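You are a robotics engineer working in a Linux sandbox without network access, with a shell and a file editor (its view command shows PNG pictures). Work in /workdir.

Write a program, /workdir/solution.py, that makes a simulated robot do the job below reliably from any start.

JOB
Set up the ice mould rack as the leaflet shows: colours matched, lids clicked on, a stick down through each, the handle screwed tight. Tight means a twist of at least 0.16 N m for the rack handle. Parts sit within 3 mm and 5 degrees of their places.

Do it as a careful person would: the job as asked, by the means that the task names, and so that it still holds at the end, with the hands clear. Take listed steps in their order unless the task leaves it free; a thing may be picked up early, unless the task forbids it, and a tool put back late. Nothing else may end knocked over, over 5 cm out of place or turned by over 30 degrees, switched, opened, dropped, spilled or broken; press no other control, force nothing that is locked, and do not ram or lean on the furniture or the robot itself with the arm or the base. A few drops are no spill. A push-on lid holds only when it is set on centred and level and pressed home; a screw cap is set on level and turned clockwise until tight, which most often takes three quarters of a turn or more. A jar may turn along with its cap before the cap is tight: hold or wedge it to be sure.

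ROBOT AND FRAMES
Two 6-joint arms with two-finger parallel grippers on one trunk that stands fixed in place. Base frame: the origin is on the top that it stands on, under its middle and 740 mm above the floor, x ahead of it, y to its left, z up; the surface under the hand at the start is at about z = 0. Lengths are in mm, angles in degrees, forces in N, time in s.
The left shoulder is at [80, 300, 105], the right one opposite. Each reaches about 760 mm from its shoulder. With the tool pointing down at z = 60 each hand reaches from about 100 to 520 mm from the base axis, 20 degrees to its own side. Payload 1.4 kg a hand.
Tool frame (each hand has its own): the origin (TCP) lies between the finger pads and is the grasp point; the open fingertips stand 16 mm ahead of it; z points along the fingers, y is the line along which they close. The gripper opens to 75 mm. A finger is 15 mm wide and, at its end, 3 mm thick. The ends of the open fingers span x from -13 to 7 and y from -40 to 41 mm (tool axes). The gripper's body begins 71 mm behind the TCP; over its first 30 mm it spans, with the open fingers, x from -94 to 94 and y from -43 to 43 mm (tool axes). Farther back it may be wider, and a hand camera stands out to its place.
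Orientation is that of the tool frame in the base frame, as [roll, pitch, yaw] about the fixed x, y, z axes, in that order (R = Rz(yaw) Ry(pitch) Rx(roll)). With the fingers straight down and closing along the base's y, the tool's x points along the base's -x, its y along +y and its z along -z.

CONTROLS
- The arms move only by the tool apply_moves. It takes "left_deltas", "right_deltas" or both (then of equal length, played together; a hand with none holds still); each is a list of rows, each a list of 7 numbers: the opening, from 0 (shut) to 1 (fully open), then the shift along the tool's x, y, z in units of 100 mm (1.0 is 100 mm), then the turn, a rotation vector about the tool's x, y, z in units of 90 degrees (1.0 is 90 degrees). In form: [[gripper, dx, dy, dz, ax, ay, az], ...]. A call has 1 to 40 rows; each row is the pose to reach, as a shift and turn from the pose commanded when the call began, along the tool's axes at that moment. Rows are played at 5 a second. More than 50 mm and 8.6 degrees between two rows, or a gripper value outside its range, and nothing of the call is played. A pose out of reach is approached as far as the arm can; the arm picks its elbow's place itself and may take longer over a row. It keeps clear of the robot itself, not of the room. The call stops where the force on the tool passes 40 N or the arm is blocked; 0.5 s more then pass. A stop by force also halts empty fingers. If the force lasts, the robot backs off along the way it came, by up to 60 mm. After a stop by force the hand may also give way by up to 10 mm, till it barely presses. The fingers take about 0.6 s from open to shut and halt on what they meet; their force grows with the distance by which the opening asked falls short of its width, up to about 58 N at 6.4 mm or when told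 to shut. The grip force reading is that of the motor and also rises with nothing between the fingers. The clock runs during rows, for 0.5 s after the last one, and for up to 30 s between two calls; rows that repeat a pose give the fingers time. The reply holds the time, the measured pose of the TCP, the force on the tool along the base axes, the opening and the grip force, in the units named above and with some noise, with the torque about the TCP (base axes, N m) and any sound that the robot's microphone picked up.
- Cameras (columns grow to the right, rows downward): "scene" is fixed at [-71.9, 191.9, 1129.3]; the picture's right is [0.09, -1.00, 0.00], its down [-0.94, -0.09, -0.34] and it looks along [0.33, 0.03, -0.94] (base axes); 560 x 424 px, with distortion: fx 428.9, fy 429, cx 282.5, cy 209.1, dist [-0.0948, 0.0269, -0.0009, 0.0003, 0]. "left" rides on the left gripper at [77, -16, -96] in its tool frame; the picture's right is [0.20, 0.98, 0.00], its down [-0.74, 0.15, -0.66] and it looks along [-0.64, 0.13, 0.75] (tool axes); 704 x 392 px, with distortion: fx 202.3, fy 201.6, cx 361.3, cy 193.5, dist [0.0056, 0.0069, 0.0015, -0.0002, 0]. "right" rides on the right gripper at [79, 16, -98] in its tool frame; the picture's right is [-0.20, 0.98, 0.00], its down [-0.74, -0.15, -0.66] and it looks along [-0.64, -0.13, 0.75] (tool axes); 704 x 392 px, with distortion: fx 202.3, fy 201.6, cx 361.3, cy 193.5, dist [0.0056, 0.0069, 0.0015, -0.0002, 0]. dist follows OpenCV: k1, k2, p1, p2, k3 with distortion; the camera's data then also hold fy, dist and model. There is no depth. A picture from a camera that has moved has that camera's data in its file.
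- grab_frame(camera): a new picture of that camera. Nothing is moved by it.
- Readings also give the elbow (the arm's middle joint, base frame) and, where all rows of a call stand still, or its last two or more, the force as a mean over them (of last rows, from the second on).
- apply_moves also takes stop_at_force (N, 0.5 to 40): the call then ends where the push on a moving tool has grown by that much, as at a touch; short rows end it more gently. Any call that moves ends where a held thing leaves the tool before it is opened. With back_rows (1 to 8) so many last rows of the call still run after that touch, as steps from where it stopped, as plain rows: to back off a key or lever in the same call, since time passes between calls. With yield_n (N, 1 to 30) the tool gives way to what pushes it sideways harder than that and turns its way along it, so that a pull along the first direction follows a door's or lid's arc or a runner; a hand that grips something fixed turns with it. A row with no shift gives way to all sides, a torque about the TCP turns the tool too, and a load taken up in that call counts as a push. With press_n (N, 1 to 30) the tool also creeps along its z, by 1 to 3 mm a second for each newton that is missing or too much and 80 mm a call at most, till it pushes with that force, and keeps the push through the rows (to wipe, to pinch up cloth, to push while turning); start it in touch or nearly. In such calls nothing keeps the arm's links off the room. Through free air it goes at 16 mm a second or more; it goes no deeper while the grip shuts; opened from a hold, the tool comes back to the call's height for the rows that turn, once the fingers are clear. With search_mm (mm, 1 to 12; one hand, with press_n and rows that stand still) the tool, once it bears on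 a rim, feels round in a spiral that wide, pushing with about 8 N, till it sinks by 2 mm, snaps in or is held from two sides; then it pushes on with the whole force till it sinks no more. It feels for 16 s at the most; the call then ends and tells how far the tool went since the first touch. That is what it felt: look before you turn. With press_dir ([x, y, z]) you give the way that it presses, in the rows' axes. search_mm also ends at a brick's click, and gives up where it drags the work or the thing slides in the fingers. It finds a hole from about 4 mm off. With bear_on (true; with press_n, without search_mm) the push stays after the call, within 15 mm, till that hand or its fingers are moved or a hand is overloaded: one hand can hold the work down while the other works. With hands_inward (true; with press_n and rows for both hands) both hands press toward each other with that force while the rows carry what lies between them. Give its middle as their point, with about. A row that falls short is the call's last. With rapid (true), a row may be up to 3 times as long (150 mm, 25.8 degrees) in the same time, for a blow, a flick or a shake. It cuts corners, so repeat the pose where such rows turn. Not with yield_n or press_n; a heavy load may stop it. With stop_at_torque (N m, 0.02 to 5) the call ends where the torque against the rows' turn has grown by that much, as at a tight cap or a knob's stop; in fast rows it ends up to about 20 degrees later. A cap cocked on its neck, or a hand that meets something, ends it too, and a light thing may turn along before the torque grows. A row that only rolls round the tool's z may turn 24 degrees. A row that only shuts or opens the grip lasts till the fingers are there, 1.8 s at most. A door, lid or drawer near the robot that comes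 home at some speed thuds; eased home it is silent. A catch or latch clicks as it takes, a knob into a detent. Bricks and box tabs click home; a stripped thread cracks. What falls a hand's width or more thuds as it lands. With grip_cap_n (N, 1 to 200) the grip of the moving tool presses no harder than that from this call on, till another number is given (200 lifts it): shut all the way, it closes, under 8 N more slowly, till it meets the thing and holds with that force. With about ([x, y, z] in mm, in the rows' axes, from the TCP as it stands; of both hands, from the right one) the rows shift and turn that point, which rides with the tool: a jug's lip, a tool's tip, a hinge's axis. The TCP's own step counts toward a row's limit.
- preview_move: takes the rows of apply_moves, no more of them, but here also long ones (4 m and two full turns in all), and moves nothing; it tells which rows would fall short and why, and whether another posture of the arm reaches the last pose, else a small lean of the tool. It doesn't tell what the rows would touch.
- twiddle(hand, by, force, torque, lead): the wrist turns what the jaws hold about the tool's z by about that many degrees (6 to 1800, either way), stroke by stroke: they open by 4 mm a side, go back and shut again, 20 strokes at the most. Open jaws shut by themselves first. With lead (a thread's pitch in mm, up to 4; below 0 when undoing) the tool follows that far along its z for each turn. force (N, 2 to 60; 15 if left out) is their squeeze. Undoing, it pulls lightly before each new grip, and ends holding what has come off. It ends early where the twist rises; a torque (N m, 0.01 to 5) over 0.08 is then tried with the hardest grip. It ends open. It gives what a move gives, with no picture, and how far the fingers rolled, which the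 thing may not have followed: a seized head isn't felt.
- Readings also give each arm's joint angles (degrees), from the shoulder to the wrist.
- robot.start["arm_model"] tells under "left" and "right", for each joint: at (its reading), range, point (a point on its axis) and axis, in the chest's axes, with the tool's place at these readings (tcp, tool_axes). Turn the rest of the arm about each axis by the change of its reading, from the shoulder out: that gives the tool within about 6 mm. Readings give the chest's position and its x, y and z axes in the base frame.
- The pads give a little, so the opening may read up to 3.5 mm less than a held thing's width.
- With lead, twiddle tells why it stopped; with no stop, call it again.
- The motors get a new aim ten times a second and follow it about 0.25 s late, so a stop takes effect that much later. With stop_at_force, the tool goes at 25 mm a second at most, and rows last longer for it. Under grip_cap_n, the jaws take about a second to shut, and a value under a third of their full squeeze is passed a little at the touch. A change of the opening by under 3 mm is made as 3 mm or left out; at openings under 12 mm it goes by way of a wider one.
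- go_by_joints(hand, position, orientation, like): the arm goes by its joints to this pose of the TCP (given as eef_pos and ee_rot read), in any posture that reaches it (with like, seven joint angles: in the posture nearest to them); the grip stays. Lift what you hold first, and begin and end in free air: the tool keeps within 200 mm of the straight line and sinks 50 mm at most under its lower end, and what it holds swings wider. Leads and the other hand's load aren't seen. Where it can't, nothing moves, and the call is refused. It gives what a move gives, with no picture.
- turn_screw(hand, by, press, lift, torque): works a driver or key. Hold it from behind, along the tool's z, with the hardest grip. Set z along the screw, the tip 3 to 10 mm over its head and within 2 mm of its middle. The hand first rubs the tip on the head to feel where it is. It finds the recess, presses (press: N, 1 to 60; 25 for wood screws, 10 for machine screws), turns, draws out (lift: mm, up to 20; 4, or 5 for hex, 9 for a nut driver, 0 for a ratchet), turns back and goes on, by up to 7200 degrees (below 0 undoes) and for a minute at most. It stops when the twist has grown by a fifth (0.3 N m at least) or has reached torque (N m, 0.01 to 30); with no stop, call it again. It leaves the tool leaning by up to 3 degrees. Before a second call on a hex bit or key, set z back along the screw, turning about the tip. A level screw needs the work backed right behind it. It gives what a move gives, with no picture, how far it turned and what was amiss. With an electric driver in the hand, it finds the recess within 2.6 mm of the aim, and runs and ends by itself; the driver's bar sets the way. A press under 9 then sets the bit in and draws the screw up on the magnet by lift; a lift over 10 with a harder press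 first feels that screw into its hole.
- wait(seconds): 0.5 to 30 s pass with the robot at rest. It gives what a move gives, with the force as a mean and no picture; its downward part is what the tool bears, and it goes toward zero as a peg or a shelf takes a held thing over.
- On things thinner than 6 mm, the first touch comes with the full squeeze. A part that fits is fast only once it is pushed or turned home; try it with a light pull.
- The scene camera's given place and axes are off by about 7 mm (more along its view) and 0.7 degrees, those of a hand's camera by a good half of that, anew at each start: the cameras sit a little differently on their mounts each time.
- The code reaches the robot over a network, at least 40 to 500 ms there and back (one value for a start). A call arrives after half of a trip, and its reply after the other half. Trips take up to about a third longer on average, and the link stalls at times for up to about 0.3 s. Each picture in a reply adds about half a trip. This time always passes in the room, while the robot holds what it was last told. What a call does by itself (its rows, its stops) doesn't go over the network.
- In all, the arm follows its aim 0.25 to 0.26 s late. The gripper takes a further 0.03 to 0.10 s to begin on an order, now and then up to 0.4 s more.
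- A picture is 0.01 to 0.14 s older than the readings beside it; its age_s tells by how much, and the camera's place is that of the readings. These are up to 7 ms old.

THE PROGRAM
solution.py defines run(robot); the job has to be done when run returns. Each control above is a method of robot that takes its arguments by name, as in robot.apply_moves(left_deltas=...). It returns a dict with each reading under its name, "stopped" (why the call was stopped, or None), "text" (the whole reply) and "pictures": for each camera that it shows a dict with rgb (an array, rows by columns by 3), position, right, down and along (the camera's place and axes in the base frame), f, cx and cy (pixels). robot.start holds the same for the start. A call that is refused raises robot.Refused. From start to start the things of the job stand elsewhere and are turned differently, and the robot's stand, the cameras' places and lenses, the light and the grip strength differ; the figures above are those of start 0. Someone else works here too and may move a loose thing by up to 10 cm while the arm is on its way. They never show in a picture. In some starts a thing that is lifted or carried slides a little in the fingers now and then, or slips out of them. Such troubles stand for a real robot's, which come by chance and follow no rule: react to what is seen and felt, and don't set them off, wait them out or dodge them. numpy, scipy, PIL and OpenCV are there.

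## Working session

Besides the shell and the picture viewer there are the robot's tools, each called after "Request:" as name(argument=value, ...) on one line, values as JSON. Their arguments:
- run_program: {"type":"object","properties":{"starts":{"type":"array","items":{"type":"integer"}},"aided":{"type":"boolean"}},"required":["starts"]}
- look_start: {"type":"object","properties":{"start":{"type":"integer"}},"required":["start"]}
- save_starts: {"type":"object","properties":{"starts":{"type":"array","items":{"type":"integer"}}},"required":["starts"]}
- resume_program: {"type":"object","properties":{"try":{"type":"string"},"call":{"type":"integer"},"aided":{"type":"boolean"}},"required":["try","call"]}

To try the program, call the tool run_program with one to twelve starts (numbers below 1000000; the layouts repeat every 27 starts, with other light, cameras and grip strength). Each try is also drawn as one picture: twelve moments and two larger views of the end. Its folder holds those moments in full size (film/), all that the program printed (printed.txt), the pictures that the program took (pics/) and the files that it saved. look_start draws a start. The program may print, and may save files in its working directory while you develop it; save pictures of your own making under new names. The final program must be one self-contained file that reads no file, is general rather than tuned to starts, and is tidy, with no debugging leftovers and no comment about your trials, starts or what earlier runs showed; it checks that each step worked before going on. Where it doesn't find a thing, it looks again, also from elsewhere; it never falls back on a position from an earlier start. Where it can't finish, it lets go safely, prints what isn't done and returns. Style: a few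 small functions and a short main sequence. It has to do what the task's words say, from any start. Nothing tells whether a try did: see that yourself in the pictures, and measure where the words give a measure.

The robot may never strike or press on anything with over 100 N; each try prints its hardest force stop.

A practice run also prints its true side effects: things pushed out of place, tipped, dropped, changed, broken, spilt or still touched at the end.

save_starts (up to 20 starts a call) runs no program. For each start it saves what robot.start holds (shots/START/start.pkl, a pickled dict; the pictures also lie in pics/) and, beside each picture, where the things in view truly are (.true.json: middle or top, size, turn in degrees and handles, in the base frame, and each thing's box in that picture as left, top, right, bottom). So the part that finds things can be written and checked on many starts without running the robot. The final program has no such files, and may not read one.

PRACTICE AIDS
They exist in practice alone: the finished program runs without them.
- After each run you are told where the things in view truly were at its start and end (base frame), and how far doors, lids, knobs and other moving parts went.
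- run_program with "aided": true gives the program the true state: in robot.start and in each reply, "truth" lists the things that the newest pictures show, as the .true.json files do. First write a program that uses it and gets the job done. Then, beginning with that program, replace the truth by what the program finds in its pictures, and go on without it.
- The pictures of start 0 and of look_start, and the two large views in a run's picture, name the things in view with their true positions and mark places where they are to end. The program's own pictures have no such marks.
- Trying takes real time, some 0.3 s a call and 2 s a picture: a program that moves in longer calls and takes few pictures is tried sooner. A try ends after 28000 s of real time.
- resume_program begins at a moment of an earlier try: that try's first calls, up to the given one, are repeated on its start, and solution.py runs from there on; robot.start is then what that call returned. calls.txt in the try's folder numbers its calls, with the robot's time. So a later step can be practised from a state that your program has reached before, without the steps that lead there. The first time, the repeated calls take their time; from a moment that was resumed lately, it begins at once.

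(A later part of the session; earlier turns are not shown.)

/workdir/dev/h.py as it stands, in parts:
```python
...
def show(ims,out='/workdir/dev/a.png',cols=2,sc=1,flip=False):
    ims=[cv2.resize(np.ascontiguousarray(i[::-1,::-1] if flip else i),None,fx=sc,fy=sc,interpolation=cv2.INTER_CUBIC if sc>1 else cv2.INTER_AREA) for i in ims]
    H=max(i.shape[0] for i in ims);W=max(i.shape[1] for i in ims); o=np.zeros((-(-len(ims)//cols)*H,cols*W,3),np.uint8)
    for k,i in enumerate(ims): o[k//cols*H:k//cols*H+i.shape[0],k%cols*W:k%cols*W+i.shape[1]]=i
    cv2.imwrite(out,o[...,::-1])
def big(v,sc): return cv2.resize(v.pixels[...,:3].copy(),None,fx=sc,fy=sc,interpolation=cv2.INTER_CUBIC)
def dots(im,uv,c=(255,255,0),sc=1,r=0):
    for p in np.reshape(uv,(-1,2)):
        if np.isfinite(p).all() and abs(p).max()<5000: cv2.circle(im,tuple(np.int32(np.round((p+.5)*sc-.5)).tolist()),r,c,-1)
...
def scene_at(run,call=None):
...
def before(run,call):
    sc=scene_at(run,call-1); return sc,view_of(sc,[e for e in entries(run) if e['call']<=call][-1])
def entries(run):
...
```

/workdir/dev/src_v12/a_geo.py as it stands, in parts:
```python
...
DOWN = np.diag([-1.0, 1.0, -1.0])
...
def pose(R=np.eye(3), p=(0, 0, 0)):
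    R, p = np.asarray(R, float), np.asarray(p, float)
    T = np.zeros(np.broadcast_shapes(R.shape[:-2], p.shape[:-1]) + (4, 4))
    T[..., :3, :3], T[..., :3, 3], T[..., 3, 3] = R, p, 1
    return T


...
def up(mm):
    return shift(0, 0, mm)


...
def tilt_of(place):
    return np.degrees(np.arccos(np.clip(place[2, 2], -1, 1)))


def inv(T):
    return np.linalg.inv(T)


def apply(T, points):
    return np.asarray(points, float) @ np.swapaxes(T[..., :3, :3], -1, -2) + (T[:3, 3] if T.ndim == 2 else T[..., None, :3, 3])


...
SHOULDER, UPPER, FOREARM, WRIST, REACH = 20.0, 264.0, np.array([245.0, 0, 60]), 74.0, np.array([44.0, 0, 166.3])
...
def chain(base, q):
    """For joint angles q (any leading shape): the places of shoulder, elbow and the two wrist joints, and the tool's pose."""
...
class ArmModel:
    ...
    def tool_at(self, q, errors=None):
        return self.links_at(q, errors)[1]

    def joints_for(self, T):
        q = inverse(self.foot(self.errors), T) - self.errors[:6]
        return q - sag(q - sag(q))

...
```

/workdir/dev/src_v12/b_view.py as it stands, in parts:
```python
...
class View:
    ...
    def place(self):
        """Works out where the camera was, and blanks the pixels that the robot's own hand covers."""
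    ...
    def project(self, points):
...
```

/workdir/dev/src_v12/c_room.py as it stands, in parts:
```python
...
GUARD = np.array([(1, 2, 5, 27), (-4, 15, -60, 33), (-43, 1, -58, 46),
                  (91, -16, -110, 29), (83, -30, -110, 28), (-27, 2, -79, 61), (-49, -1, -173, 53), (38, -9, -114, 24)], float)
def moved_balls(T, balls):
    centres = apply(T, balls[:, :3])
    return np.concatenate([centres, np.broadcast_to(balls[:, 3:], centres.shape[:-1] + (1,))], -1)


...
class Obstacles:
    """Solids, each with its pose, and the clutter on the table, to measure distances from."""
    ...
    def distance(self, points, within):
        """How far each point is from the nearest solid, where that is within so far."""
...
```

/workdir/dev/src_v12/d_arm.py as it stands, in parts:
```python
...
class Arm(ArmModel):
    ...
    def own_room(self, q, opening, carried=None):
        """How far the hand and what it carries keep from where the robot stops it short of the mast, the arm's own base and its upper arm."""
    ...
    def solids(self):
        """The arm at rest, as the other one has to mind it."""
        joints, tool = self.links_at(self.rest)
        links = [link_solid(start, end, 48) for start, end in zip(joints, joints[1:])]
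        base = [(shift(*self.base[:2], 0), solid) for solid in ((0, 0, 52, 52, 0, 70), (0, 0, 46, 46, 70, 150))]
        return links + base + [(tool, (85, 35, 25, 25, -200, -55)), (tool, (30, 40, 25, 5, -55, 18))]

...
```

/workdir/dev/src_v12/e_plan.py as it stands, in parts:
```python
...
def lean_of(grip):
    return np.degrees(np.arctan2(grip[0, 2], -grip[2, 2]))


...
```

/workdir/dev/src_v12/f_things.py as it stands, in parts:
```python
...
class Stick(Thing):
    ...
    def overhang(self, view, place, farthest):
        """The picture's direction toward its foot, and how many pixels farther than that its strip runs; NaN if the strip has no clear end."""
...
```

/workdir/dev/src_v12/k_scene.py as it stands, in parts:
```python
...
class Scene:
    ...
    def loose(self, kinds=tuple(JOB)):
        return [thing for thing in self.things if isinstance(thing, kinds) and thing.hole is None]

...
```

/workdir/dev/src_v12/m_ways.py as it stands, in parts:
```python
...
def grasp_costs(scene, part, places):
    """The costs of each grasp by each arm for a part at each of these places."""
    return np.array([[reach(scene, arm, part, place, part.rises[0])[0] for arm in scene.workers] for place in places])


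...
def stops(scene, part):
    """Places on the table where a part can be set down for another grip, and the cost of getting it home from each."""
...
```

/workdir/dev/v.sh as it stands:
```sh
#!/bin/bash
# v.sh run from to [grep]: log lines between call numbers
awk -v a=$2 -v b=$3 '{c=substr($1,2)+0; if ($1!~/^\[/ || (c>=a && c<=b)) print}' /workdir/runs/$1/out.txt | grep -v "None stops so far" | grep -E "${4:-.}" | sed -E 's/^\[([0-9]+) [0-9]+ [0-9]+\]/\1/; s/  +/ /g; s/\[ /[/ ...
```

```bash
cd /workdir/dev; W=220 ./v.sh 041_start166 205 226; echo; W=170 ./v.sh 041_start165 672 693; echo; W=200 ./v.sh 041_start167 345 366; W=200 ./v.sh 041_start167 650 712
```

```text
206 PLACED purple mould 0 [0.6 -0.9 0.7 -0.1 0.5 0. ] 0.98 
206 choose green mould [161. 394.1 26.3] 84.72 left 12 None
208 check green mould [159.2 393.6 27.7] 82.74 0.87
208 choose green mould [159.2 393.6 27.7] 82.74 left 10 None
210 hover green mould [-1. -0.6 2. -0.6 0.4 0.1] 0.88
215 shut 46.00 48 [-0.9 -0.1 -0.2 -0.2 -0.1 0.2] [0.5 2.2 0.7]
217 in hand [1.2 -0.7 0.5 -0.3 -0.7 -1. ] 0.54
217 deliver green mould None [75.7 22.6 125.6 70.5 -50.3 -37.2]
218 >> apply_moves None left hand out of reach, approached as far as the arm can: row 3 (row 3: the arm would meet the robot's body; short by 9.0 mm and 7.0 degrees)
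218 TROUBLE the arm fell short
220 in hand [-0.6 -0.4 0.7 -0.1 -0.3 -0.4] 0.76
220 deliver green mould None [75.8 22.6 125.5 70.8 -50.4 -36.5]
221 >> apply_moves None left hand out of reach, approached as far as the arm can: row 1 (row 1: the arm would meet the robot's body; short by 8.0 mm and 7.0 degrees)
221 TROUBLE the arm fell short
223 in hand [-0.2 -0.2 0.3 -0.2 -0.1 -0.1] 0.79
223 deliver green mould None [75.9 22.6 125.6 70.8 -50.5 -36.3]
224 >> apply_moves None left hand out of reach, approached as far as the arm can: row 1 (row 1: the arm would meet the robot's body; short by 8.0 mm and 7.0 degrees)
224 TROUBLE the arm fell short
226 in hand [-0. -0.1 0. -0. 0. 0. ] 0.77
226 deliver green mould None [76. 22.5 125.6 70.7 -50.5 -36.3]

675 shut 1.20 2 [-1.4 0.2 -0. -0.3 -0.1 -0.2] [-2.2 -1.2 0.5]
678 rack [-0.7 1.6 0. 0. 0. 0.1] 0.80
678 in hand [-3.5 0.6 -0.4 -0.9 -5.4 0.1] 1.00
678 deliver stick 3 [66.8 35.5 55.9 64. 8.1 -25.1]
680 rack near [0.3 -0.1 0. 0. 0. 0.1] 0.74
680 in hand [-0.3 0.1 0. 0. -0.1 -0. ] 1.00
680 slot [0.6 1. 25.7] 0.97
680 truly [223.1 122.1 163.2] 
686 fed 100.50 [0.9 2.4 101.5] [1.9 4. 3.8]
687 fed 95.50 [0.1 2.1 101.2] [2.7 4.6 5.6]
688 TROUBLE the stick did not go in
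691 rack [1.3 0.2 0. 0. 0. -0.1] 0.78
691 in hand [-5.9 0.1 -1.1 -0.1 -10.9 0. ] 0.66
691 TROUBLE the stick cannot be put anywhere with this grip
692 TROUBLE the stick cannot be put anywhere with this grip
693 TROUBLE the stick cannot be put anywhere with this grip

345 PLACED orange lid 2 [0.6 -0.3 1.7 0.3 0.2 0. ] 0.94 
345 choose purple lid [78. 157.7 11.7] 0.34 left 8 0
347 check purple lid [78.7 156.9 9.3] 2.85 0.69
347 choose purple lid [77.8 156.8 11.4] 7.42 left 9 0
349 hover purple lid [-0.8 -0.8 -1.2 4.5 2.3 -1.7] 0.79
352 >> apply_moves None left hand out of reach, approached as far as the arm can: row 1 (row 1: the arm would meet the robot's body; short by 6.0 mm and 0.0 degrees)
352 TROUBLE the arm fell short
352 choose purple lid [79.3 155.9 10.3] 2.38 left 9 0
354 check purple lid [79. 156.8 9.3] 2.84 0.69
354 choose purple lid [78.3 156.8 11.3] 7.13 left 9 0
356 hover purple lid [1. 0.4 -0.9 -5. -1.2 -1.6] 0.81
358 >> apply_moves None left hand out of reach, approached as far as the arm can: row 1 (row 1: the arm would meet the robot's body; short by 8.0 mm and 0.0 degrees)
358 TROUBLE the arm fell short
358 choose purple lid [79.3 155.6 10.5] 1.99 left 11 0
360 check purple lid [78.7 157. 10.3] 4.85 0.66
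360 choose purple lid [78.1 157. 11.7] 8.01 left 5 0
362 hover purple lid [0.4 -1.1 1.9 -6.5 -1.8 0.2] 0.89
362 TROUBLE the way is out of reach
362 choose green lid [494.4 -30. 8.2] 0.49 left 1 4
364 check green lid [496.2 -26.8 8.1] 0.16 0.91
364 choose purple lid [77.9 157. 13.6] 1.26 left 11 0
366 check purple lid [77.9 156.6 10.2] 4.61 0.67
366 choose purple lid [77.3 156.6 11.6] 7.86 left 5 0
650 fed 85.50 [-0.3 0.6 86. ] [3.2 -0.6 1.7]
651 fed 80.50 [-0.9 -0.5 80.8] [-0.4 1.6 -0.4]
652 fed 75.50 [-0.1 0.5 75.7] [-0.3 -0.8 1.2]
653 fed 70.50 [-0.5 1. 69.5] [1.3 -0.1 1.5]
656 slid 0.00
661 PLACED stick 4 [0.3 -1.2 -0. 0.7 0.2 0. ] 1.00 
663 check handle [471.1 260.4 17.5] 83.71 0.69
663 no way handle [472.9 260.7 15.8]
706 holder 0.88 [390.5 -12.3] 0.88 [387.7 -18.6] 90.75 []
706 swept handle [474 259 14] t86 0.75
709 check handle [471.2 261.3 14.1] 85.55 0.83
709 no way handle [467.3 257.4 15.9]
```

```bash
cd /workdir/dev; cat src/a_geo.py
```

```text
from contextlib import suppress
from copy import copy

import cv2
import numpy as np
from scipy import ndimage
from scipy.optimize import linear_sum_assignment
from scipy.sparse.csgraph import dijkstra

X, Y, Z = np.eye(3)
DOWN = np.diag([-1.0, 1.0, -1.0])
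DICE = np.random.default_rng(0)


def unit(v):
    v = np.asarray(v, float)
    return v / (np.linalg.norm(v, axis=-1, keepdims=True) + 1e-12)


def spin(axis, degrees):
    """Rotation (or a stack of them) about a unit axis."""
    a = np.radians(np.asarray(degrees, float))[..., None, None]
    k = np.cross(np.eye(3), axis)
    return np.eye(3) + np.sin(a) * k + (1 - np.cos(a)) * (k @ k)


def rot(degrees):
    """Rotation from a rotation vector in degrees."""
    return cv2.Rodrigues(np.radians(np.asarray(degrees, float)))[0]


def rotvec(R):
    return np.degrees(cv2.Rodrigues(np.ascontiguousarray(R[:3, :3]))[0].ravel())


def pose(R=np.eye(3), p=(0, 0, 0)):
    R, p = np.asarray(R, float), np.asarray(p, float)
    T = np.zeros(np.broadcast_shapes(R.shape[:-2], p.shape[:-1]) + (4, 4))
    T[..., :3, :3], T[..., :3, 3], T[..., 3, 3] = R, p, 1
    return T


def shift(*p):
    return pose(p=p if len(p) == 3 else p[0])


def up(mm):
    return shift(0, 0, mm)


def level_pose(x, y, yaw, z=0.0):
    return pose(spin(Z, yaw), (x, y, z))


def tilt_of(place):
    return np.degrees(np.arccos(np.clip(place[2, 2], -1, 1)))


def inv(T):
    return np.linalg.inv(T)


def apply(T, points):
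    return np.asarray(points, float) @ np.swapaxes(T[..., :3, :3], -1, -2) + (T[:3, 3] if T.ndim == 2 else T[..., None, :3, 3])


def nudged(T, x):
    """T shifted by x[:3] and turned by x[3:], both in its own axes."""
    return T @ pose(rot(x[3:]), x[:3])


def gap(A, B):
    """The step from A to B in A's axes, as nudged takes it."""
    D = inv(A) @ B
    return np.r_[D[:3, 3], rotvec(D)]


def heading(v):
    return np.degrees(np.arctan2(v[..., 1], v[..., 0]))


def wrap(degrees, period=360):
    return (degrees + period / 2) % period - period / 2


def ramp(value, low, high):
    return np.clip((value - low) / (high - low), 0, 1)


def grid(*ranges):
    return np.stack(np.meshgrid(*ranges, indexing="ij"), -1).astype(float)


def circle(radius, z=0.0, n=48):
    a = np.arange(n) * 2 * np.pi / n
    return np.c_[radius * np.cos(a), radius * np.sin(a), np.full(n, float(z))]


def drum(radius, low, high):
    return np.r_[circle(radius, low, 64), circle(radius, high, 64)]


# The arm: shoulder offset, upper arm, forearm, wrist link, and the TCP seen from the wrist.
SHOULDER, UPPER, FOREARM, WRIST, REACH = 20.0, 264.0, np.array([245.0, 0, 60]), 74.0, np.array([44.0, 0, 166.3])
LIMITS = np.array([[-145, 145], [-88, 118], [30, 175], [-88, 88], [-88, 88], [-118, 118]], float)


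def chain(base, q):
    """For joint angles q (any leading shape): the places of shoulder, elbow and the two wrist joints, and the tool's pose."""
    q = np.moveaxis(np.asarray(q, float), -1, 0)
    yaw, fore = spin(Z, q[0]), q[1] + q[2] - 90
    last = yaw @ spin(Y, fore + q[3])
    links = [yaw @ (SHOULDER * X), yaw @ spin(Y, q[1]) @ (UPPER * Z), yaw @ spin(Y, fore) @ FOREARM, last @ (WRIST * X)]
    joints = base + np.cumsum(links, 0)
    R = last @ spin(Z, q[4]) @ spin(X, q[5]) @ spin(Y, 90)
    return joints, pose(R, joints[-1] + R @ REACH)


def forward(base, q):
    return chain(base, q)[1]


def inverse(base, T):
    """Joint angles for tool poses T. Where the arm is too short, it is stretched beyond the elbow's limit."""
    wrist = T[..., :3, 3] - T[..., :3, :3] @ REACH - base
    yaw = heading(wrist)
    R = spin(Z, -yaw) @ T[..., :3, :3]
    pitch = np.degrees(np.arctan2(-R[..., 2, 2], R[..., 0, 2]))
    side = np.degrees(np.arcsin(np.clip(R[..., 1, 2], -1, 1)))
    rest = spin(Z, -side) @ spin(Y, -pitch) @ R
    r = np.hypot(wrist[..., 0], wrist[..., 1]) - SHOULDER - WRIST * np.cos(np.radians(pitch))
    z = wrist[..., 2] + WRIST * np.sin(np.radians(pitch))
    d, fore = np.hypot(r, z), np.linalg.norm(FOREARM)
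    upper = np.degrees(np.arctan2(r, z) - np.arccos(np.clip((d * d + UPPER ** 2 - fore ** 2) / (2 * d * UPPER), -1, 1)))
    elbow = np.degrees(np.arccos(np.clip((d * d - UPPER ** 2 - fore ** 2) / (2 * UPPER * fore), -1, 1)) + np.arctan2(FOREARM[2], FOREARM[0]))
    roll = np.degrees(np.arctan2(rest[..., 2, 1], rest[..., 1, 1]))
    return np.stack([yaw, upper, elbow, wrap(pitch - upper - elbow + 90), side, roll], -1)


def slack(q):
    """Degrees left to the nearest joint limit; negative when out of reach."""
    return np.minimum(q - LIMITS[:, 0], LIMITS[:, 1] - q).min(-1)


def leaning(azimuth, tilt, roll=0.0, side=0.0):
    """Tool axes: fingers down, leaning by tilt toward the azimuth and by side across it, then rolled."""
    return spin(Z, azimuth) @ spin(Y, -np.asarray(tilt)) @ spin(X, side) @ spin(Z, roll) @ DOWN


def sag(q):
    """How far the arm's weight bends shoulder and elbow beyond what they read, as against their usual bend."""
    upper, fore = np.sin(np.radians(q[..., 1:2])), np.cos(np.radians(q[..., 1:2] + q[..., 2:3] - 104))
    return (0.57 * upper + 1.51 * fore - 1.39) * np.eye(6)[1] + (0.73 * fore - 0.58) * np.eye(6)[2]


class ArmModel:
    """Where an arm's tool and camera truly are for given joint readings."""

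    SPREAD = np.array([0.45, 0.45, 0.4, 2.5, 1.5, 2, 1, 1, 1.2, 2, 2, 4.5, 0.3, 0.3, 0.3])
    DROOP = 2.8  # how far the tool hangs below its reading at the start

    def __init__(self, base, start, mount):
        self.base, self.given_mount = np.asarray(base, float), mount
        self.first = inverse(self.base, start)
        self.errors = np.zeros(15)  # of the six joints, the tool's first place, the camera's place and its turn

    def foot(self, errors):
        return errors[6:9] + forward(self.base, self.first)[:3, 3] - self.DROOP * Z - forward(0, self.first + sag(self.first) + errors[:6])[:3, 3]

    def links_at(self, q, errors=None):
        errors = self.errors if errors is None else errors
        return chain(self.foot(errors), q + sag(q) + errors[:6])

    def tool_at(self, q, errors=None):
        return self.links_at(q, errors)[1]

    def joints_for(self, T):
        q = inverse(self.foot(self.errors), T) - self.errors[:6]
        return q - sag(q - sag(q))

    def mount(self, errors=None):
        return nudged(self.given_mount, (self.errors if errors is None else errors)[9:])


def box(low, high):
    return grid(*zip(low, high)).reshape(-1, 3)


def hand_pieces(width):
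    """The hand as convex pieces, each given by its corners in the tool's axes."""
    tip = np.array([[x, y, z] for z, xs, ys in ((16, (-7, 5), (0, 3)), (-7, (-28, 7), (0, 8)), (-55, (-58, 8), (2, 26)), (-68, (-58, 8), (2, 26)))
                    for x in xs for y in ys], float)
    heel = box((-92, 2, -70), (-50, 28, -54))
    fingers = [(piece + width / 2 * Y) * [1, side, 1] for side in (1, -1) for piece in (tip, heel)]
    return fingers + [box((-95, -48, -95), (3, 48, -62)), box((-76, -32, -160), (-12, 32, -95))]
```

```bash
cd /workdir/dev; sed -n '216,222p' ../runs/041_start166/calls.txt | cut -c1-400; cat > t124.py <<'E'
from h import *
for run,c in (('041_start166',218),('041_start167',352),('041_start167',358),('041_start159',636),('041_start161',709)):
    cps=sorted(int(os.path.basename(f)[2:-4]) for f in glob.glob(f'/workdir/runs/{run}/cp*.pkl')); k=min(x for x in cps if x>=c)
    sc=scene_at(run,k); a=sc.arms[0]
    print(run,c,k,a.q,a.width,a.held,'own',a.own_room(a.q,a.width),a.own_room(a.q,a.width,a.carried) if a.held else None,a.tool[:3,3])
    base=a.base; q=a.q
    joints, tool = chain(a.base * Z, q)
    finger = GUARD[:3] + (0, a.width / 2, 0, 0)
    balls = moved_balls(tool, np.vstack([finger, finger * (1, -1, 1, 1), GUARD[3:] * (1, a.side, 1, 1)]))
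    centres, (shoulder, elbow) = balls[..., :3], joints[:2, ..., None, :]
    part = np.clip(((centres - shoulder) * (elbow - shoulder)).sum(-1, keepdims=True) / UPPER ** 2, 0, 1)
    upper = np.linalg.norm(centres - shoulder - part * (elbow - shoulder), axis=-1) - 30 + 33 * part[..., 0]
    foot, post, mast = (np.linalg.norm(centres - np.clip(centres, middle - corner, middle + corner), axis=-1) for middle, corner in np.array([(0 * Z, (21, 86, 54)), (0 * Z, 51 * Z), (a.base * (-1, -1, 0), 30 * Z)]))
    print((np.array([upper,foot,post-25,mast-50])-balls[:,3]).round())
E
python3 t124.py
```

```text
216 391.4 s apply_moves
217 394.4 s grab_frame
218 398.9 s apply_moves
219 400.3 s apply_moves
220 403.4 s grab_frame
221 407.5 s apply_moves
222 408.9 s apply_moves
041_start166 218 219 [ 86.13 -18.4  135.55  72.74 -28.86  53.14] 46.0 green mould own 13.279201009999447 0.565919443097016 [127.96 393.26  69.85]
[[ 72.  72.  80.  47.  33.  60.  22.  13.  44. 111.  47.]
 [ 24.  53.  63.  27.  56.  64.  68.  73.  47. 145.  83.]
 [ 86. 106. 117.  66.  80. 103.  72.  72.  90. 172. 102.]
 [366. 384. 392. 338. 342. 368. 303. 301. 358. 416. 351.]]
041_start167 352 352 [-73.37 -21.78 143.25  56.56   1.15 -53.34] 40.5 None own 13.39346517863072 None [ 78.54 155.55  30.56]
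[[ 77.  35.  56. 111.  99.  90.  86.  98.  46.  97.  78.]
 [ 13.  14.  29.  55.  69.  58.  84.  91.  28. 119.  82.]
 [ 76.  66.  86. 116. 127. 119. 122. 134.  82. 151. 122.]
 [113. 130. 111.  69.  65.  73. 125. 113.  82. 148. 125.]]
041_start167 358 358 [-72.28 -21.83 142.8   57.23   0.38 -52.56] 40.5 None own 12.963471815933161 None [ 79.2  155.99  33.03]
[[ 75.  34.  56. 110.  98.  90.  86.  98.  46.  99.  79.]
 [ 13.  15.  30.  55.  70.  59.  86.  93.  29. 121.  84.]
 [ 75.  66.  86. 116. 127. 119. 123. 135.  83. 153. 123.]
 [114. 132. 113.  69.  67.  75. 127. 115.  84. 151. 127.]]
041_start159 636 636 [  66.09  -20.54  148.42   48.96  -28.91 -115.79] 50.0 None own 55.79860801057734 None [244.07 416.21  43.84]
[[143.  97.  64. 173. 148. 103. 203. 205.  70.  77. 160.]
 [136. 106.  56. 149. 129.  76. 215. 212.  62.  92. 168.]
 [156. 127.  90. 187. 176. 127. 245. 246. 103. 127. 202.]
 [390. 370. 350. 436. 439. 396. 479. 487. 365. 385. 449.]]
041_start161 709 710 [ 93.22 -44.41 161.51  -7.48  -2.66  -1.96] 30.3 handle own 44.30688704193142 44.30688704193142 [ 56.77 587.65 109.17]
[[220. 158. 166. 220. 159. 166.  86.  90. 124.  86.  99.]
 [190. 139. 158. 192. 141. 159.  44.  50. 118. 121.  82.]
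 [251. 196. 209. 251. 196. 210. 106. 112. 168. 143. 135.]
 [525. 464. 475. 529. 472. 479. 387. 394. 435. 383. 410.]]
```

View /workdir/runs/041_start166/film.png

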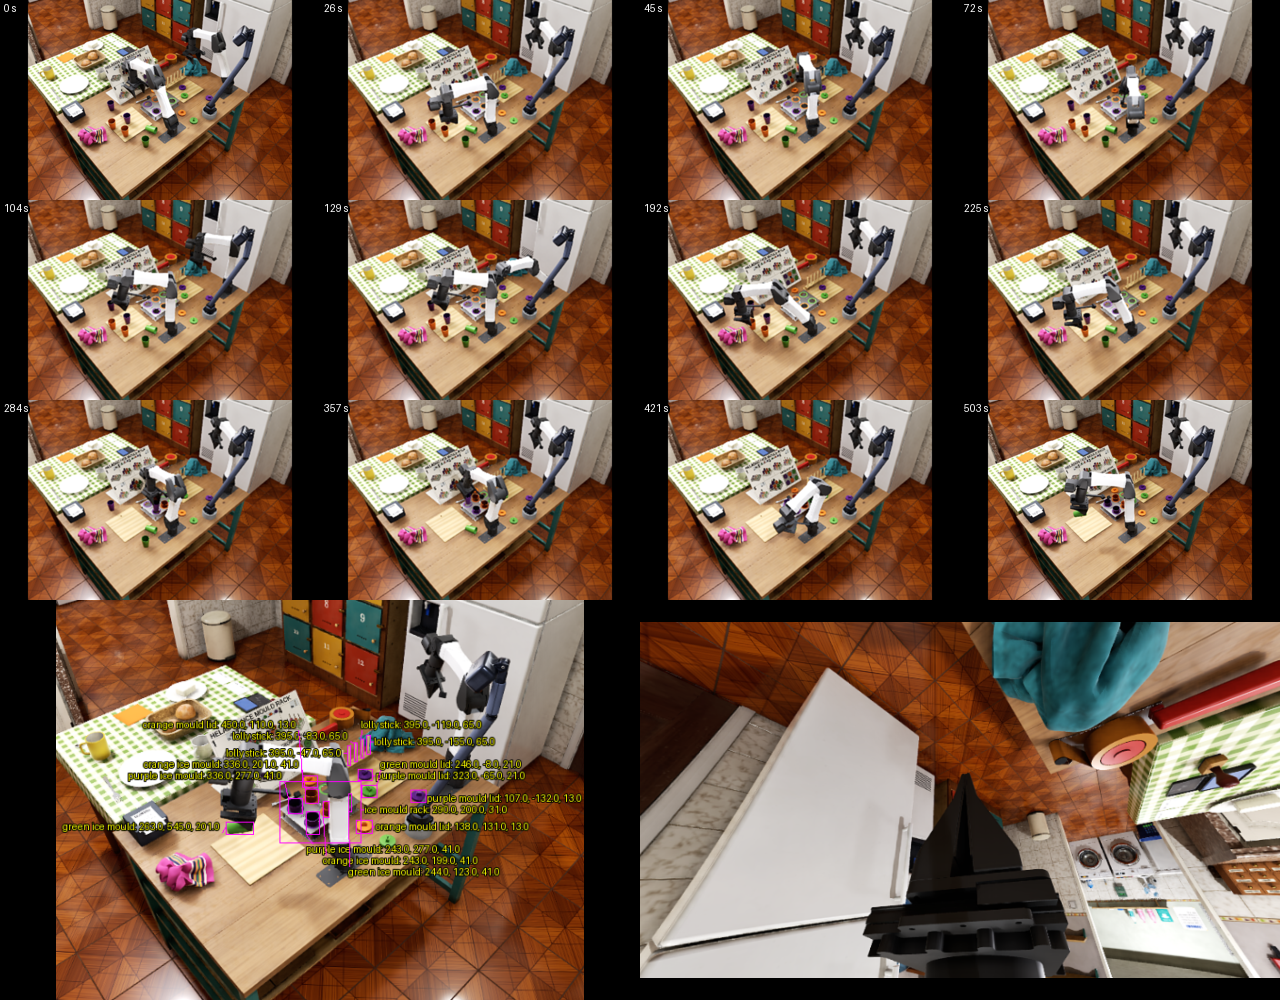

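```bash
cd /workdir/dev; cat > t125.py <<'E'
from h import *
run='041_start167'
for call in (90,663,709):
    sc=scene_at(run,call); 
    for h in sc.loose(Handle):
        print(call,h.middle,h.place[:3,3],h.score,len(h.failures),sc.workers[0].hand,len(sc.workers))
        for d in (0,4):
            sc.daring=d
            c=grasp_costs(sc,h,[h.place])[0]; print(d,c[0].round(1))
        sc.daring=0
        pl,costs,rest=stops(sc,h); print(len(pl),np.sort(rest)[:6])
        if len(pl): print((costs+rest[:,None,None]).min(0)[0].round(1))
print([ (np.round(p[:3,3]),s) for p,s in sc.fixed[3:]])
E
python3 t125.py; ls ../runs/041_start167/film | head -20; cat src/h_table.py
```

```text
90 [472.72 258.14  16.13] [380.21 209.39   6.54] 0.6138713034288683 0 left 2
0 [inf inf inf inf inf inf inf inf inf inf inf inf 5.4 inf inf inf inf inf inf inf 7.3 inf 6.8 inf inf inf inf inf]
4 [inf inf inf inf inf inf inf inf inf inf 6.7 inf 5.  inf inf inf inf inf inf inf 5.7 inf 5.7 inf inf inf inf inf]
32 [5.32 5.32 5.53 5.76 5.92 6.65]
[ 6.   5.6  6.1  6.7  6.7  6.6  6.8  7.4 10.3 11.  10.  10.7 10.3 17.5 12.6 17.8 18.4  inf 10.9 11.6 10.6 17.3 10.9 18.2 13.8 18.4 19.9  inf]
663 [472.93 260.71  15.79] [380.63 211.5    6.55] 0.6912355088431563 0 left 2
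0 [inf inf inf inf inf inf inf inf inf inf inf inf inf inf inf inf inf inf inf inf inf inf inf inf inf inf inf inf]
4 [inf inf inf inf inf inf inf inf inf inf inf inf inf inf inf inf inf inf inf inf inf inf inf inf inf inf inf inf]
51 [5.32 5.32 5.33 5.52 5.52 5.52]
[ 6.   5.6  6.1  6.7  6.4  6.3  6.6  7.1 10.3 10.8 10.  10.4 10.3 10.7 10.6 11.  11.8  inf 10.9 11.4 10.6 11.  10.9 11.3 11.3 11.6 13.3  inf]
709 [467.33 257.37  15.86] [374.14 209.84   6.8 ] 0.8289694177946856 0 left 2
0 [inf inf inf inf inf inf inf inf inf inf inf inf inf inf inf inf inf inf inf inf inf inf inf inf inf inf inf inf]
4 [inf inf inf inf inf inf inf inf inf inf inf inf inf inf inf inf inf inf inf inf inf inf inf inf inf inf inf inf]
51 [5.32 5.32 5.33 5.52 5.52 5.52]
[ 6.   5.6  6.1  6.7  6.4  6.3  6.6  7.1 10.3 10.8 10.  10.4 10.3 10.7 10.6 11.  11.8  inf 10.9 11.4 10.6 11.  10.9 11.3 11.3 11.6 13.3  inf]
[(array([510., 260.,  -2.]), (8, 213, 0, 0, 0, 330))]
00_0s.png
01_38s.png
02_91s.png
03_138s.png
04_225s.png
05_312s.png
06_483s.png
07_664s.png
08_820s.png
09_963s.png
10_1197s.png
11_1398s.png


class Table:
    """A map of the table: where its wood is bare, where boards lie, and how high the rest is."""

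    CELL, CORNER, SIZE, LEVELS = 10, np.array([-150, -850, 4]), (90, 175), 8

    def __init__(self, views):
        self.points = self.CORNER + self.CELL * grid(*map(range, (*self.SIZE, self.LEVELS)))
        wood, seen = np.zeros((2, *self.points.shape[:-1]))
        pale = np.zeros(self.SIZE)
        for view in views:
            near = np.linalg.norm(self.points[:, :, 0] - view.eye, axis=-1) < 600
            rgb = view.at(self.points[near])
            woody = view.woodiness(rgb)
            wood[near] += woody > 0.5
            seen[near] += np.isfinite(woody)
            pale[near] += view.tint(rgb[:, 0], PALE) > 0.5
        self.seen = seen[..., 0] > 0
        self.taken = np.cumprod((wood < 2) & (wood < 0.3 * seen), -1) > 0
        self.bare = self.seen & ~self.taken[..., 0]
        self.board = ndimage.median_filter(pale > 0.5 * wood[..., 0], 3)
        self.field = None

    def share_bare(self, points):
        cells = (points - self.CORNER)[..., :2] / self.CELL
        return ndimage.map_coordinates(np.float32(self.bare), np.moveaxis(cells, -1, 0), order=1).mean(-1)

    def flat(self, points):
        """Whether the table is bare and of one height under these points."""
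        cells = tuple(np.round((points - self.CORNER)[:, :2] / self.CELL).astype(int).T)
        return self.bare[cells].all() and len(set(self.board[cells])) == 1

    def leaflet(self, views, rack):
        """The leaflet as a solid. It is white at its sides, and leans back from a straight foot that faces the rack from behind it."""
        front, behind = (grid(depths, range(-165, 166, 15), [0]).reshape(-1, 3) for depths in ((-25, -8), (8, 25, 45)))
        feet = pose(spin(Z, np.arange(-20, 21, 2))[:, None], rack[:3, 3] + grid(range(110, 380, 5), range(-160, 161, 20), [0]).reshape(-1, 3))
        score = self.share_bare(apply(feet, front)) - self.share_bare(apply(feet, behind))
        sheet = feet[np.unravel_index(score.argmax(), score.shape)] @ pose(spin(Y, 13))
        across = np.arange(-350, 351, 5)
        grey = np.concatenate([greyness(view.at(apply(sheet, grid([0], across, (20, 45, 70))[0]))) for view in views], 1)
        grey = np.nansum(grey, 1) / (np.isfinite(grey).sum(1) + 1)
        middle = max(range(-110, 111, 5), key=lambda middle: grey @ np.interp(abs(across - middle), [170, 190, 205, 215, 240], [0.2, 1, 1, -1, 0]))
        return sheet @ shift(8, middle, 0), (8, 213, 0, 0, 0, 330)

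    def forget(self, known):
        """Leaves out of the clutter what stands at or near these obstacles."""
        self.taken[known.distance(self.points[:, :, 1], 40) < 32] = False
        clutter = self.taken & self.taken[..., 1:2]
        self.field = (ndimage.distance_transform_edt(~np.pad(clutter, ((0, 0), (0, 0), (0, 9)))) - 0.5) * self.CELL

    def distance(self, points):
        """How far each point is from the clutter."""
        cells = np.clip(np.round((points - self.CORNER) / self.CELL), 0, np.array(self.field.shape) - 1).astype(int)
        return self.field[cells[..., 0], cells[..., 1], cells[..., 2]]

    def spots(self, known, radius):
        """Flat bare spots this wide that are clear of the known obstacles, the roomiest first and well apart."""
        room = np.maximum(*(ndimage.distance_transform_edt(self.bare & (self.board == board)) for board in (True, False))) * self.CELL
        room = np.minimum(room, known.distance(self.points[:, :, 1], 90) - 15)
        chosen = []
        for cell in sorted(map(tuple, np.argwhere(room > radius)), key=lambda cell: -room[cell]):
            spot = np.r_[self.points[cell][0, :2], BOARD * self.board[cell]]
            if all(np.linalg.norm(spot - other) > 65 for other in chosen):
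                chosen.append(spot)
        return chosen
```

```bash
cd /workdir/dev; cat src/l_survey.py src/g_find.py; grep -h -m3 -i "preview" ../runs/033*/out.txt | cut -c1-500; grep -n "preview" e*.py | head
```

```text
# ---------------------------------------------------------------- the first look round

def sweep(scene, arm, offset=0.0):
    """Pictures of all the table that this arm reaches."""
    arm.shut(10)
    azimuths = offset + (np.linspace(-75, 100, 6) if arm.hand == "left" else np.linspace(-40, 60, 4))
    return scene.views_from(arm, [arm.over(a, 230, 172, 5) for a in azimuths] + [arm.over(a, 300, 176, 9, 100) for a in azimuths[::-1]])


def poses_facing(arm, point, obstacles, count, seed):
    """Tool poses, as unlike as can be, from which the hand's camera sees a point well."""
    dice, n = np.random.default_rng(seed), 4000
    R = leaning(heading(point - arm.base) + dice.uniform(-25, 25, n), dice.uniform(0, 40, n), dice.uniform(-105, 105, n), dice.uniform(-25, 25, n))
    distance = dice.uniform(190, 460, n)
    seen_at = arm.mount()[:3, 3] + distance[:, None] * unit(np.c_[dice.uniform(-0.4, -0.15, n), dice.uniform(-0.3, 0.3, n), np.ones(n)])
    tools = pose(R, point - (R @ seen_at[..., None])[..., 0])
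    q = arm.joints_for(tools)
    good = np.flatnonzero(slack(q) > 4)[:700]
    good = good[arm.room(q[good], obstacles, arm.width) > 15]
    good = good[distance[good] < distance[good].min(initial=999) + 90]
    spread, chosen = q[good] / (15, 25, 25, 15, 15, 40), [0]
    for _ in range(min(count, len(good))):
        chosen.append(np.linalg.norm(spread[:, None] - spread[chosen], axis=-1).min(1).argmax())
    return [tools[n] for n in sorted(good[chosen[1:]], key=lambda n: q[n, 5])]


def fit_arm(arm, sightings, rack, rack_spread):
    """The arm's errors and the rack's pose for which all sightings show one level rack, and each one's miss in mm."""
    corners = box((-70, -100, Rack.centre), (70, 100, Rack.centre))[::2]
    seen = [apply(inv(view.camera) @ place, corners) for view, place in sightings]
    q = np.array([view.q for view, _ in sightings])

    def residuals(x):
        cameras = arm.tool_at(q, x[:-3]) @ arm.mount(x[:-3])
        return (apply(inv(cameras) @ rack @ level_pose(*x[-3:]), corners) - seen).ravel()
    spread, x = np.r_[arm.SPREAD, rack_spread], np.r_[arm.errors, 0, 0, 0]
    for scale in (20, 4, 1):
        x = solve(residuals, spread, scale, x)
    return x[:-3], rack @ level_pose(*x[-3:]), np.linalg.norm(residuals(x).reshape(len(q), -1, 3), axis=-1).mean(1)


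def adjust(arm, views, rack, known):
    """Sets the arm's errors from pictures of the empty rack, which is about here, and may be at a known pose. Gives its pose, or None."""
    for slop in (9, 2):
        sightings = [(view, place) for view in views if (place := sight_rack(view, rack, slop)) is not None]
        if len(sightings) < 5:
            return None
        errors, rack, off = fit_arm(arm, sightings, rack, [40, 40, 8])
        if np.sort(off)[-2] > 4:
            return None
        if known is not None and abs(gap(rack, known) / (14, 14, 1, 1, 1, 3)).max() < 1:
            errors, rack, _ = fit_arm(arm, sightings, known, [0.01] * 3)
        arm.errors = errors
        for view in views:
            view.place()
    return rack if sightings[-1][0] in views[-2:] else None


def calibrate(scene, arm, views, known):
    """Finds the arm's errors from pictures of the empty rack, which are added to the views. Gives the rack's pose, or None."""
    for attempt in range(4):
        rack = max((search_rack(view, [0] * 6) for view in views[-8 if attempt else 0:]), key=lambda found: found[0])[1]
        rack = known if known is not None and not attempt else rack
        fresh = scene.views_from(arm, poses_facing(arm, apply(rack, Rack.centre * Z), scene.obstacles(arm), 8, attempt))
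        views += fresh
        if (rack := adjust(arm, fresh, rack, known)) is not None:
            return rack
    return None


def survey(scene):
    """Calibrates the arms on the rack, and finds the things and the free room on the table."""
    for arm in scene.arms:
        arm.straight(shift(arm.tool[:3, 3] + (-10, 0, 45)) @ pose(leaning(arm.q[0], 12)))
    views, rack = [], None
    for arm in scene.arms:
        own = sweep(scene, arm)
        if (found := calibrate(scene, arm, own, rack)) is not None:
            views, rack = views + own, found
            scene.workers.append(arm)
    if rack is None:
        raise Trouble("the rack was not found")
    for view in views:
        view.place()
    scene.rack, scene.holder, scene.table = Rack(rack), Holder(search_holder(views, 6)[0], PALE), Table(views)
    scene.fixed = MAST + [scene.table.leaflet(views, rack)]
    scene.things = [scene.rack, scene.holder] + [Stick(scene.holder.place @ shift(slot * X), PALE) for slot in Holder.slots]
    scene.update_parts(views, (PURPLE, ORANGE, GREEN, STEEL))


# ---------------------------------------------------------------- finding things

def search_rack(view, tops):
    """The likeliest rack pose in a picture and its score; tops is the height of what each hole holds, or 0."""
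    cell = 4
    radius = np.hypot(*np.mgrid[-11:12, -11:12]) * cell
    table = grid(range(20, 620, cell), range(-420, 580, cell), [0])[:, :, 0]
    above = {z: view.at(table + (z or Rack.centre) * Z) for z in {0, *tops}}
    bare = np.array([(0, 38, 0), (0, -38, 0), (0, 105, 0), (0, -105, 0), (74, 38, 0), (74, -38, 0), (-74, 38, 0), (-74, -38, 0)])

    def match(z, colour):
        inside, around = (radius <= 27, radius > 33) if z else ((radius >= 22) & (radius <= 32), radius > 38)
        found = np.float32(np.nan_to_num(view.tint(above[z], colour) if z else hue(above[z], colour)))
        return cv2.GaussianBlur(cv2.filter2D(found, -1, inside / inside.sum() - around / around.sum()), (0, 0), 1)

    maps = [match(z, colour) for z, colour in zip(tops, Rack.hole_colours)]
    maps += [cv2.GaussianBlur(np.nan_to_num(2 * greyness(above[0]) - 1), (0, 0), 1.5)] * len(bare)
    best = (-9, None)
    for yaw in range(-45, 46, 3):
        steps = np.round(apply(level_pose(0, 0, yaw), np.r_[Rack.holes, bare])[:, :2] / cell).astype(int)
        each = np.array([np.roll(found, -step, (0, 1)) for found, step in zip(maps, steps)])
        score = each[:6].mean(0) + np.maximum(each[0:6:2], each[1:6:2]).min(0) + 0.4 * each[6:].mean(0)
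        at = np.unravel_index(score.argmax(), score.shape)
        best = max(best, (score[at], level_pose(*table[at][:2], yaw)), key=lambda found: found[0])
    return best


def sight_rack(view, place, slop):
    """The empty rack's pose as one picture shows it when the camera's aim may be off by slop degrees, or None."""
    probes = np.array([Rack.holes[:, None] + circle(radius, n=20) for radius in (27, 34, 18)]).reshape(-1, 3)
    for step, count in ((1.2, int(slop / 1.2)), (0.4, 2)):
        turns = [rot([a * step, b * step, 0]) for a in range(-count, count + 1) for b in range(-count, count + 1)]
        places = view.camera @ pose(turns) @ inv(view.camera) @ place
        seen = view.at(apply(places, probes)).reshape(len(places), 3, 3, -1, 3)
        place = places[(sum(np.nansum(hue(seen[:, :, colour], colour), -1) for colour in range(3)) @ [1, -0.5, -0.5]).argmax()]
    rack = Rack(place)
    rack.refit([view], [20, 20, 20, 5, 5, 5], (6, 5, 4, 3, 2, 2))
    marks = rack.marks(view, rack.place, 2)[0]
    marks = marks[abs(misses(view, marks, rack.place)) < 0.8]
    return rack.place if len(marks) > 130 and len(np.unique(np.round(marks[:, 1] / 76))) == 3 else None


def search_holder(views, count):
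    """The likeliest pose of a holder with so many sticks, and their slots: pale strips stand out there, and the other slots are dark."""
    cell = 3
    table = grid(range(150, 560, cell), range(-500, 500, cell), [0])[:, :, 0]
    strips, dark, seen = np.zeros((3, *table.shape[:2]))
    for view in views:
        near = np.linalg.norm(table - view.eye, axis=-1) < 520
        aside = 9 * unit(np.cross(table[near] - view.eye, Z))
        for z in (75, 95, 112):
            middle, *flanks = (view.at(table[near] + z * Z + side * aside) for side in (0, -1, 1))
            contrast = np.min([np.linalg.norm(middle - flank, axis=-1) for flank in flanks], 0)
            strips[near] += np.nan_to_num(view.tint(middle, PALE) * ramp(contrast, 10, 40))
            seen[near] += np.isfinite(contrast)
        middle, *around = (view.at(table[near] + (BOARD + Holder.centre) * Z + step) for step in (0, 7 * X, -7 * X, 12 * Y, -12 * Y))
        dark[near] += np.nan_to_num(3 * ramp(brightness(middle) / (brightness(np.array(around)).min(0) + 1), 0.9, 0.6) * view.tint(np.mean(around, 0), PALE))
    dark, gain = (cv2.GaussianBlur(votes / (seen + 6), (0, 0), 0.7) for votes in (dark, strips - dark))
    best = (-1, None, None)
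    for yaw in range(50, 131):
        steps = np.round(np.outer(Holder.slots, spin(Z, yaw)[:2, 0]) / cell).astype(int)
        darks, gains = (np.array([np.roll(votes, -step, (0, 1)) for step in steps]) for votes in (dark, gain))
        score = (darks.sum(0) + np.sort(gains, 0)[6 - count:].sum(0)) * (1 - abs(yaw - 90) / 1000)
        x, y = np.unravel_index(score.argmax(), score.shape)
        slots = np.sort(Holder.slots[np.argsort(-gains[:, x, y])[:count]])
        best = max(best, (score[x, y], level_pose(*table[x, y, :2], yaw, BOARD), slots), key=lambda found: found[0])
    return best[1:]


def blobs(view, colour):
    """Patches as big as a part of this colour (for steel, as the handle's knob): middle, spot on the table, and share of wood round each."""
    rgb = view.colours()
    mask = np.uint8(view.tint(rgb, colour) > 0.5)
    if colour == STEEL:
        mask = cv2.morphologyEx(mask * (brightness(rgb) < 0.6 * np.nanmedian(brightness(rgb))), cv2.MORPH_CLOSE, np.ones((5, 5)))
        mask = cv2.morphologyEx(mask, cv2.MORPH_OPEN, np.ones((5, 5)))
    _, _, stats, centres = cv2.connectedComponentsWithStats(mask, connectivity=4)
    low, high = (250, 4000) if colour == STEEL else (400, 12000)
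    for centre, (_, _, width, height, area) in zip(centres[1:], stats[1:]):
        spot = view.on_level(centre, 25) if area > 50 else 9999 * X
        if -120 < spot[0] < 660 and abs(spot[1]) < 820 and low < area / view.scale(spot) ** 2 < high:
            around = view.woodiness(view.colours(centre + circle(0.6, n=24)[:, :2] * (width + 8, height + 8)))
            yield centre, spot, np.nansum(around) / max(np.isfinite(around).sum(), 8)


def guesses(view, colour, centre, floor):
    """The parts and poses that might explain a blob, on a floor of this height."""
    if colour == STEEL:
        knob = view.on_level(centre, floor + 15)
        handles = [Handle.lying(STEEL, knob, yaw, 88) for yaw in range(0, 360, 3)]
        return [handles[np.nan_to_num(Handle.rod_scores(view, np.array([handle.place for handle in handles]))).argmax()]]
    poses = [(Lid, 12, 0, 0), (Mould, 37, 0, 0)] + [(Mould, 21, yaw, 85) for yaw in range(0, 360, 30)]
    poses += [(Mould, 32, yaw, 55) for yaw in range(0, 360, 60)]
    return [kind.lying(colour, view.on_level(centre, floor + z), yaw, tilt) for kind, z, yaw, tilt in poses]


def nearest_views(views, point, count):
    showing = [view for view in views if np.isfinite(view.at(point + circle(22, n=6))[:, 0]).sum() >= 4]
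    return sorted(showing, key=lambda view: np.linalg.norm(view.eye - point))[:count]


def explain(views, view, parts, others):
    """Those of the guesses that look best in one picture, fitted to the nearest ones, each with its score."""
    ranked = sorted(((part.colouring(view) or 0, n) for n, part in enumerate(parts)), reverse=True)
    for part in [parts[n] for rank, (colouring, n) in enumerate(ranked) if colouring > 0.3 and (rank < 2 or parts[n].tilt < 1)]:
        near, part.others = nearest_views(views, part.middle, 4), others
        if np.median([score for other in near + [view] if (score := part.colouring(other)) is not None] + [0]) > 0.15:
            part.refit(near)
            yield part.likeness(near) or 0, part


def find_parts(views, colours, solids, wanted):
    """The moulds, lids and handles of these colours that the pictures show on the table at wanted spots, the surest first."""
    found = []
    for colour in colours:
        others = Obstacles(solids + [solid for score, part in found if score > 0.7 for solid in part.solids()])
        seen = [(view, centre, spot) for view in views for centre, spot, wood in blobs(view, colour) if wood > 0.25 and wanted(spot)]
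        for view, centre, spot in sorted(seen, key=lambda blob: np.linalg.norm(blob[0].eye - blob[2])):
            sure = [part.middle for score, part in found if part.colour == colour and score > 0.7]
            if not any(np.linalg.norm(view.project(point) - centre) < 22 * view.scale(spot) for point in sure):
                found += explain(views, view, guesses(view, colour, centre, BOARD / 2), others)
    kept = []
    for score, part in sorted(found, key=lambda one: -one[0]):
        if score > 0.3 and 2 < part.middle[2] < 55 and all(np.linalg.norm((part.middle - other.middle)[:2]) > 38 for other in kept):
            part.score = score
            kept.append(part)
    return kept
e12.py:8:        t=robot.preview_move(left_deltas=np.array(rows).tolist())['text']; m=re.search(r'\(row (\d+): ([^;]*); short by ([\d.]+) mm and ([\d.]+)',t)
e25.py:11:            try: t=robot.preview_move(left_deltas=np.array(rows).tolist())['text']
e4.py:12:        try: o=robot.preview_move(left_deltas=rows)
```

```bash
cd /workdir/runs; for d in 026* 03[2-7]* 041*; do [ -f $d/out.txt ] && { l=$(grep -hE "LOST" $d/out.txt | sed -E 's/ [0-9]+ [0-9]+\]/]/' | cut -c1-60 | tr '\n' ';'); s=$(grep -hE "slides" $d/out.txt | cut -c1-50 | tr '\n' ';'); [ -n "$l$s" ] && echo "$d $l $s"; }; done | cut -c1-260; ls -d 026* 03[2-7]* 041* | wc -l
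```

```text
026_start118 [326] LOST orange lid [241.9 482.   99.3]; 
026_start119 [349] LOST green lid [263.8 411.5 165.5];[405] LOST green lid [241.  446.1 161.7]; 
032_start142 [690] LOST handle [281.3 -49.5  59. ]; 
037_start154 [158] LOST orange mould [345.4 248.9  79.3] 30.20; 
041_start156 [240] LOST purple mould [260.4 454.6 104. ] 32.60; 
041_start160 [642] LOST handle [272.2 467.7  33.8] 0.00; 
041_start161 [663] LOST handle [424.2 363.8  52.1] 0.00; [547 872 65] slides [np.float64(13.0), np.float64(;
65
```

```bash
cd /workdir/dev; cat > t126.py <<'E'
from h import *
run=sys.argv[1]; ims=[]
for c in map(int,sys.argv[2:]):
    sc,v=before(run,c); p=v.part; S=5; im=big(v,S)
    dots(im,v.project(apply(p.place,p.foot)),(255,0,0),S,1); dots(im,v.project(apply(p.place,p.spine)),(255,0,0),S,1)
    x,y=(v.project(p.place[:3,3])*S).astype(int); ims.append(im[max(y-200,0):y+400,x-200:x+200]); print(c,p.overhang(v,p.place,8),p.overhang(v,p.place,50),lean_of(v.grip))
show(ims,cols=3)
E
python3 t126.py 041_start165 678 680 691
```

```text
678 (array([-0.11, -0.99]), np.float64(-38.75)) (array([-0.11, -0.99]), np.float64(-38.75)) -29.938352479419027
680 (array([-0.09, -1.  ]), np.float64(-0.25)) (array([-0.09, -1.  ]), np.float64(-0.25)) -24.58557014413864
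691 (array([-0.09, -1.  ]), nan) (array([-0.09, -1.  ]), nan) -24.4806475565928
```

View /workdir/dev/a.png

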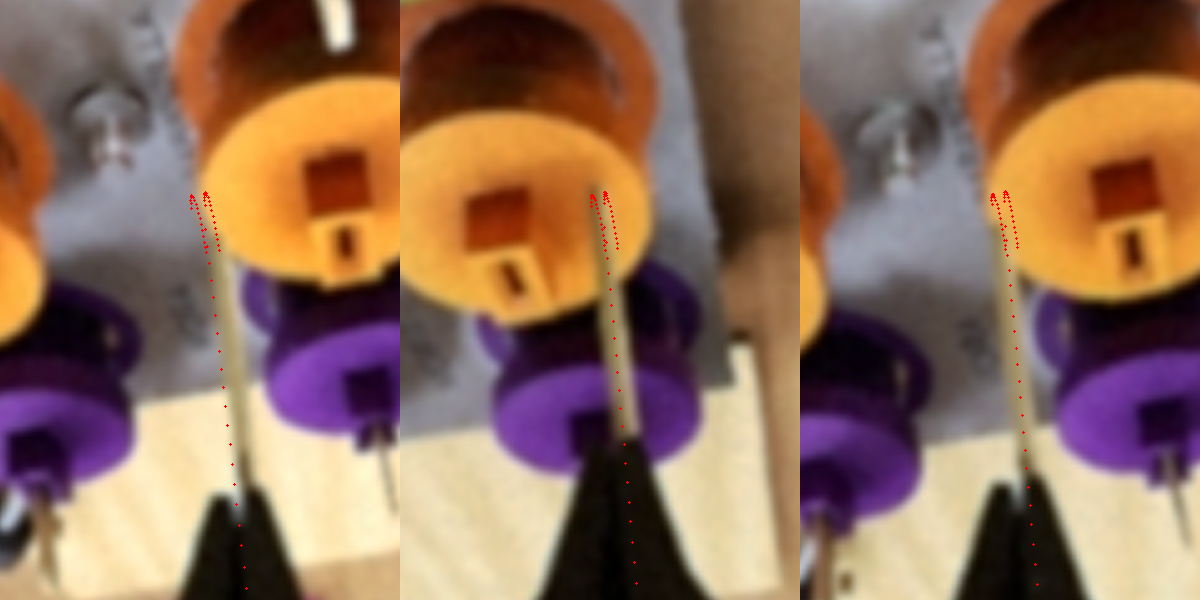

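```bash
cd /workdir/dev; cat > t127.py <<'E'
from h import *
run='041_start165'
sc=scene_at(run); a=sc.arms[1]; T=a.tool_at(a.rest)
print('true middle in tool',apply(inv(T),[337,-428,216]))
for e in entries(run):
    if e['call'] in (678,680,691,693): g=e['held'][2]; print(e['call'],apply(g,57*Z),g[:3,3],lean_of(g))
print(a.grip[:3,3],apply(a.grip,57*Z))
sc=scene_at(run,688); a=sc.arms[1]
T=up(101.3-(a.tool@a.grip)[2,3]-8.5)@a.tool
q=a.joints_for(T); print(q, tilt_of(T@pose(DOWN)))
b=a.balls(q,1.2); 
for t in sc.things:
    if t is a.held: continue
    d=Obstacles(t.solids()).distance(b[:,:3],60)-b[:,3]
    if d.min()<20: print(t,t.hole,d.min(),d.argmin(),b[d.argmin()])
E
python3 t127.py; W=200 ./v.sh 041_start165 664 676
```

```text
true middle in tool [-8.37 -0.81 16.21]
678 [-0.92 -0.    8.82] [27.53  0.   58.21] -29.938352479419027
680 [-5.26  0.71  8.33] [18.45  1.49 60.15] -24.58557014413864
691 [-1.94  0.96 16.25] [21.68  1.71 68.12] -24.4806475565928
[ 2.49  1.93 69.93] [-10.85   1.12  14.52]
[23.04 19.95 72.89 76.63 -0.24 18.84] 9.14974434969076
667 PLACED stick 4 [-0.1 -0.6 -0. -0. 0. -0. ] 1.00 
667 choose stick [390.4 -138.3 65. ] 0.01 right 9 3
669 check stick [388.2 -136.2 65. ] 0.57 0.73
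669 choose stick [388.2 -136.2 65. ] 0.57 right 9 3
671 hover stick [-10.2 -1.1 -0.1 0.2 -0. -0.3] 0.78
675 shut 1.20 2 [-1.4 0.2 -0. -0.3 -0.1 -0.2] [-2.2 -1.2 0.5]Traceback (most recent call last):
  File "/workdir/dev/t127.py", line 15, in <module>
    if d.min()<20: print(t,t.hole,d.min(),d.argmin(),b[d.argmin()])
                   ~~~~~^^^^^^^^^^^^^^^^^^^^^^^^^^^^^^^^^^^^^^^^^^^
  File "/workdir/dev/src/f_things.py", line 27, in __str__
    return COLOURS[self.colour] + type(self).__name__.lower()
           ~~~~~~~^^^^^^^^^^^^^
TypeError: tuple indices must be integers or slices, not NoneType
```

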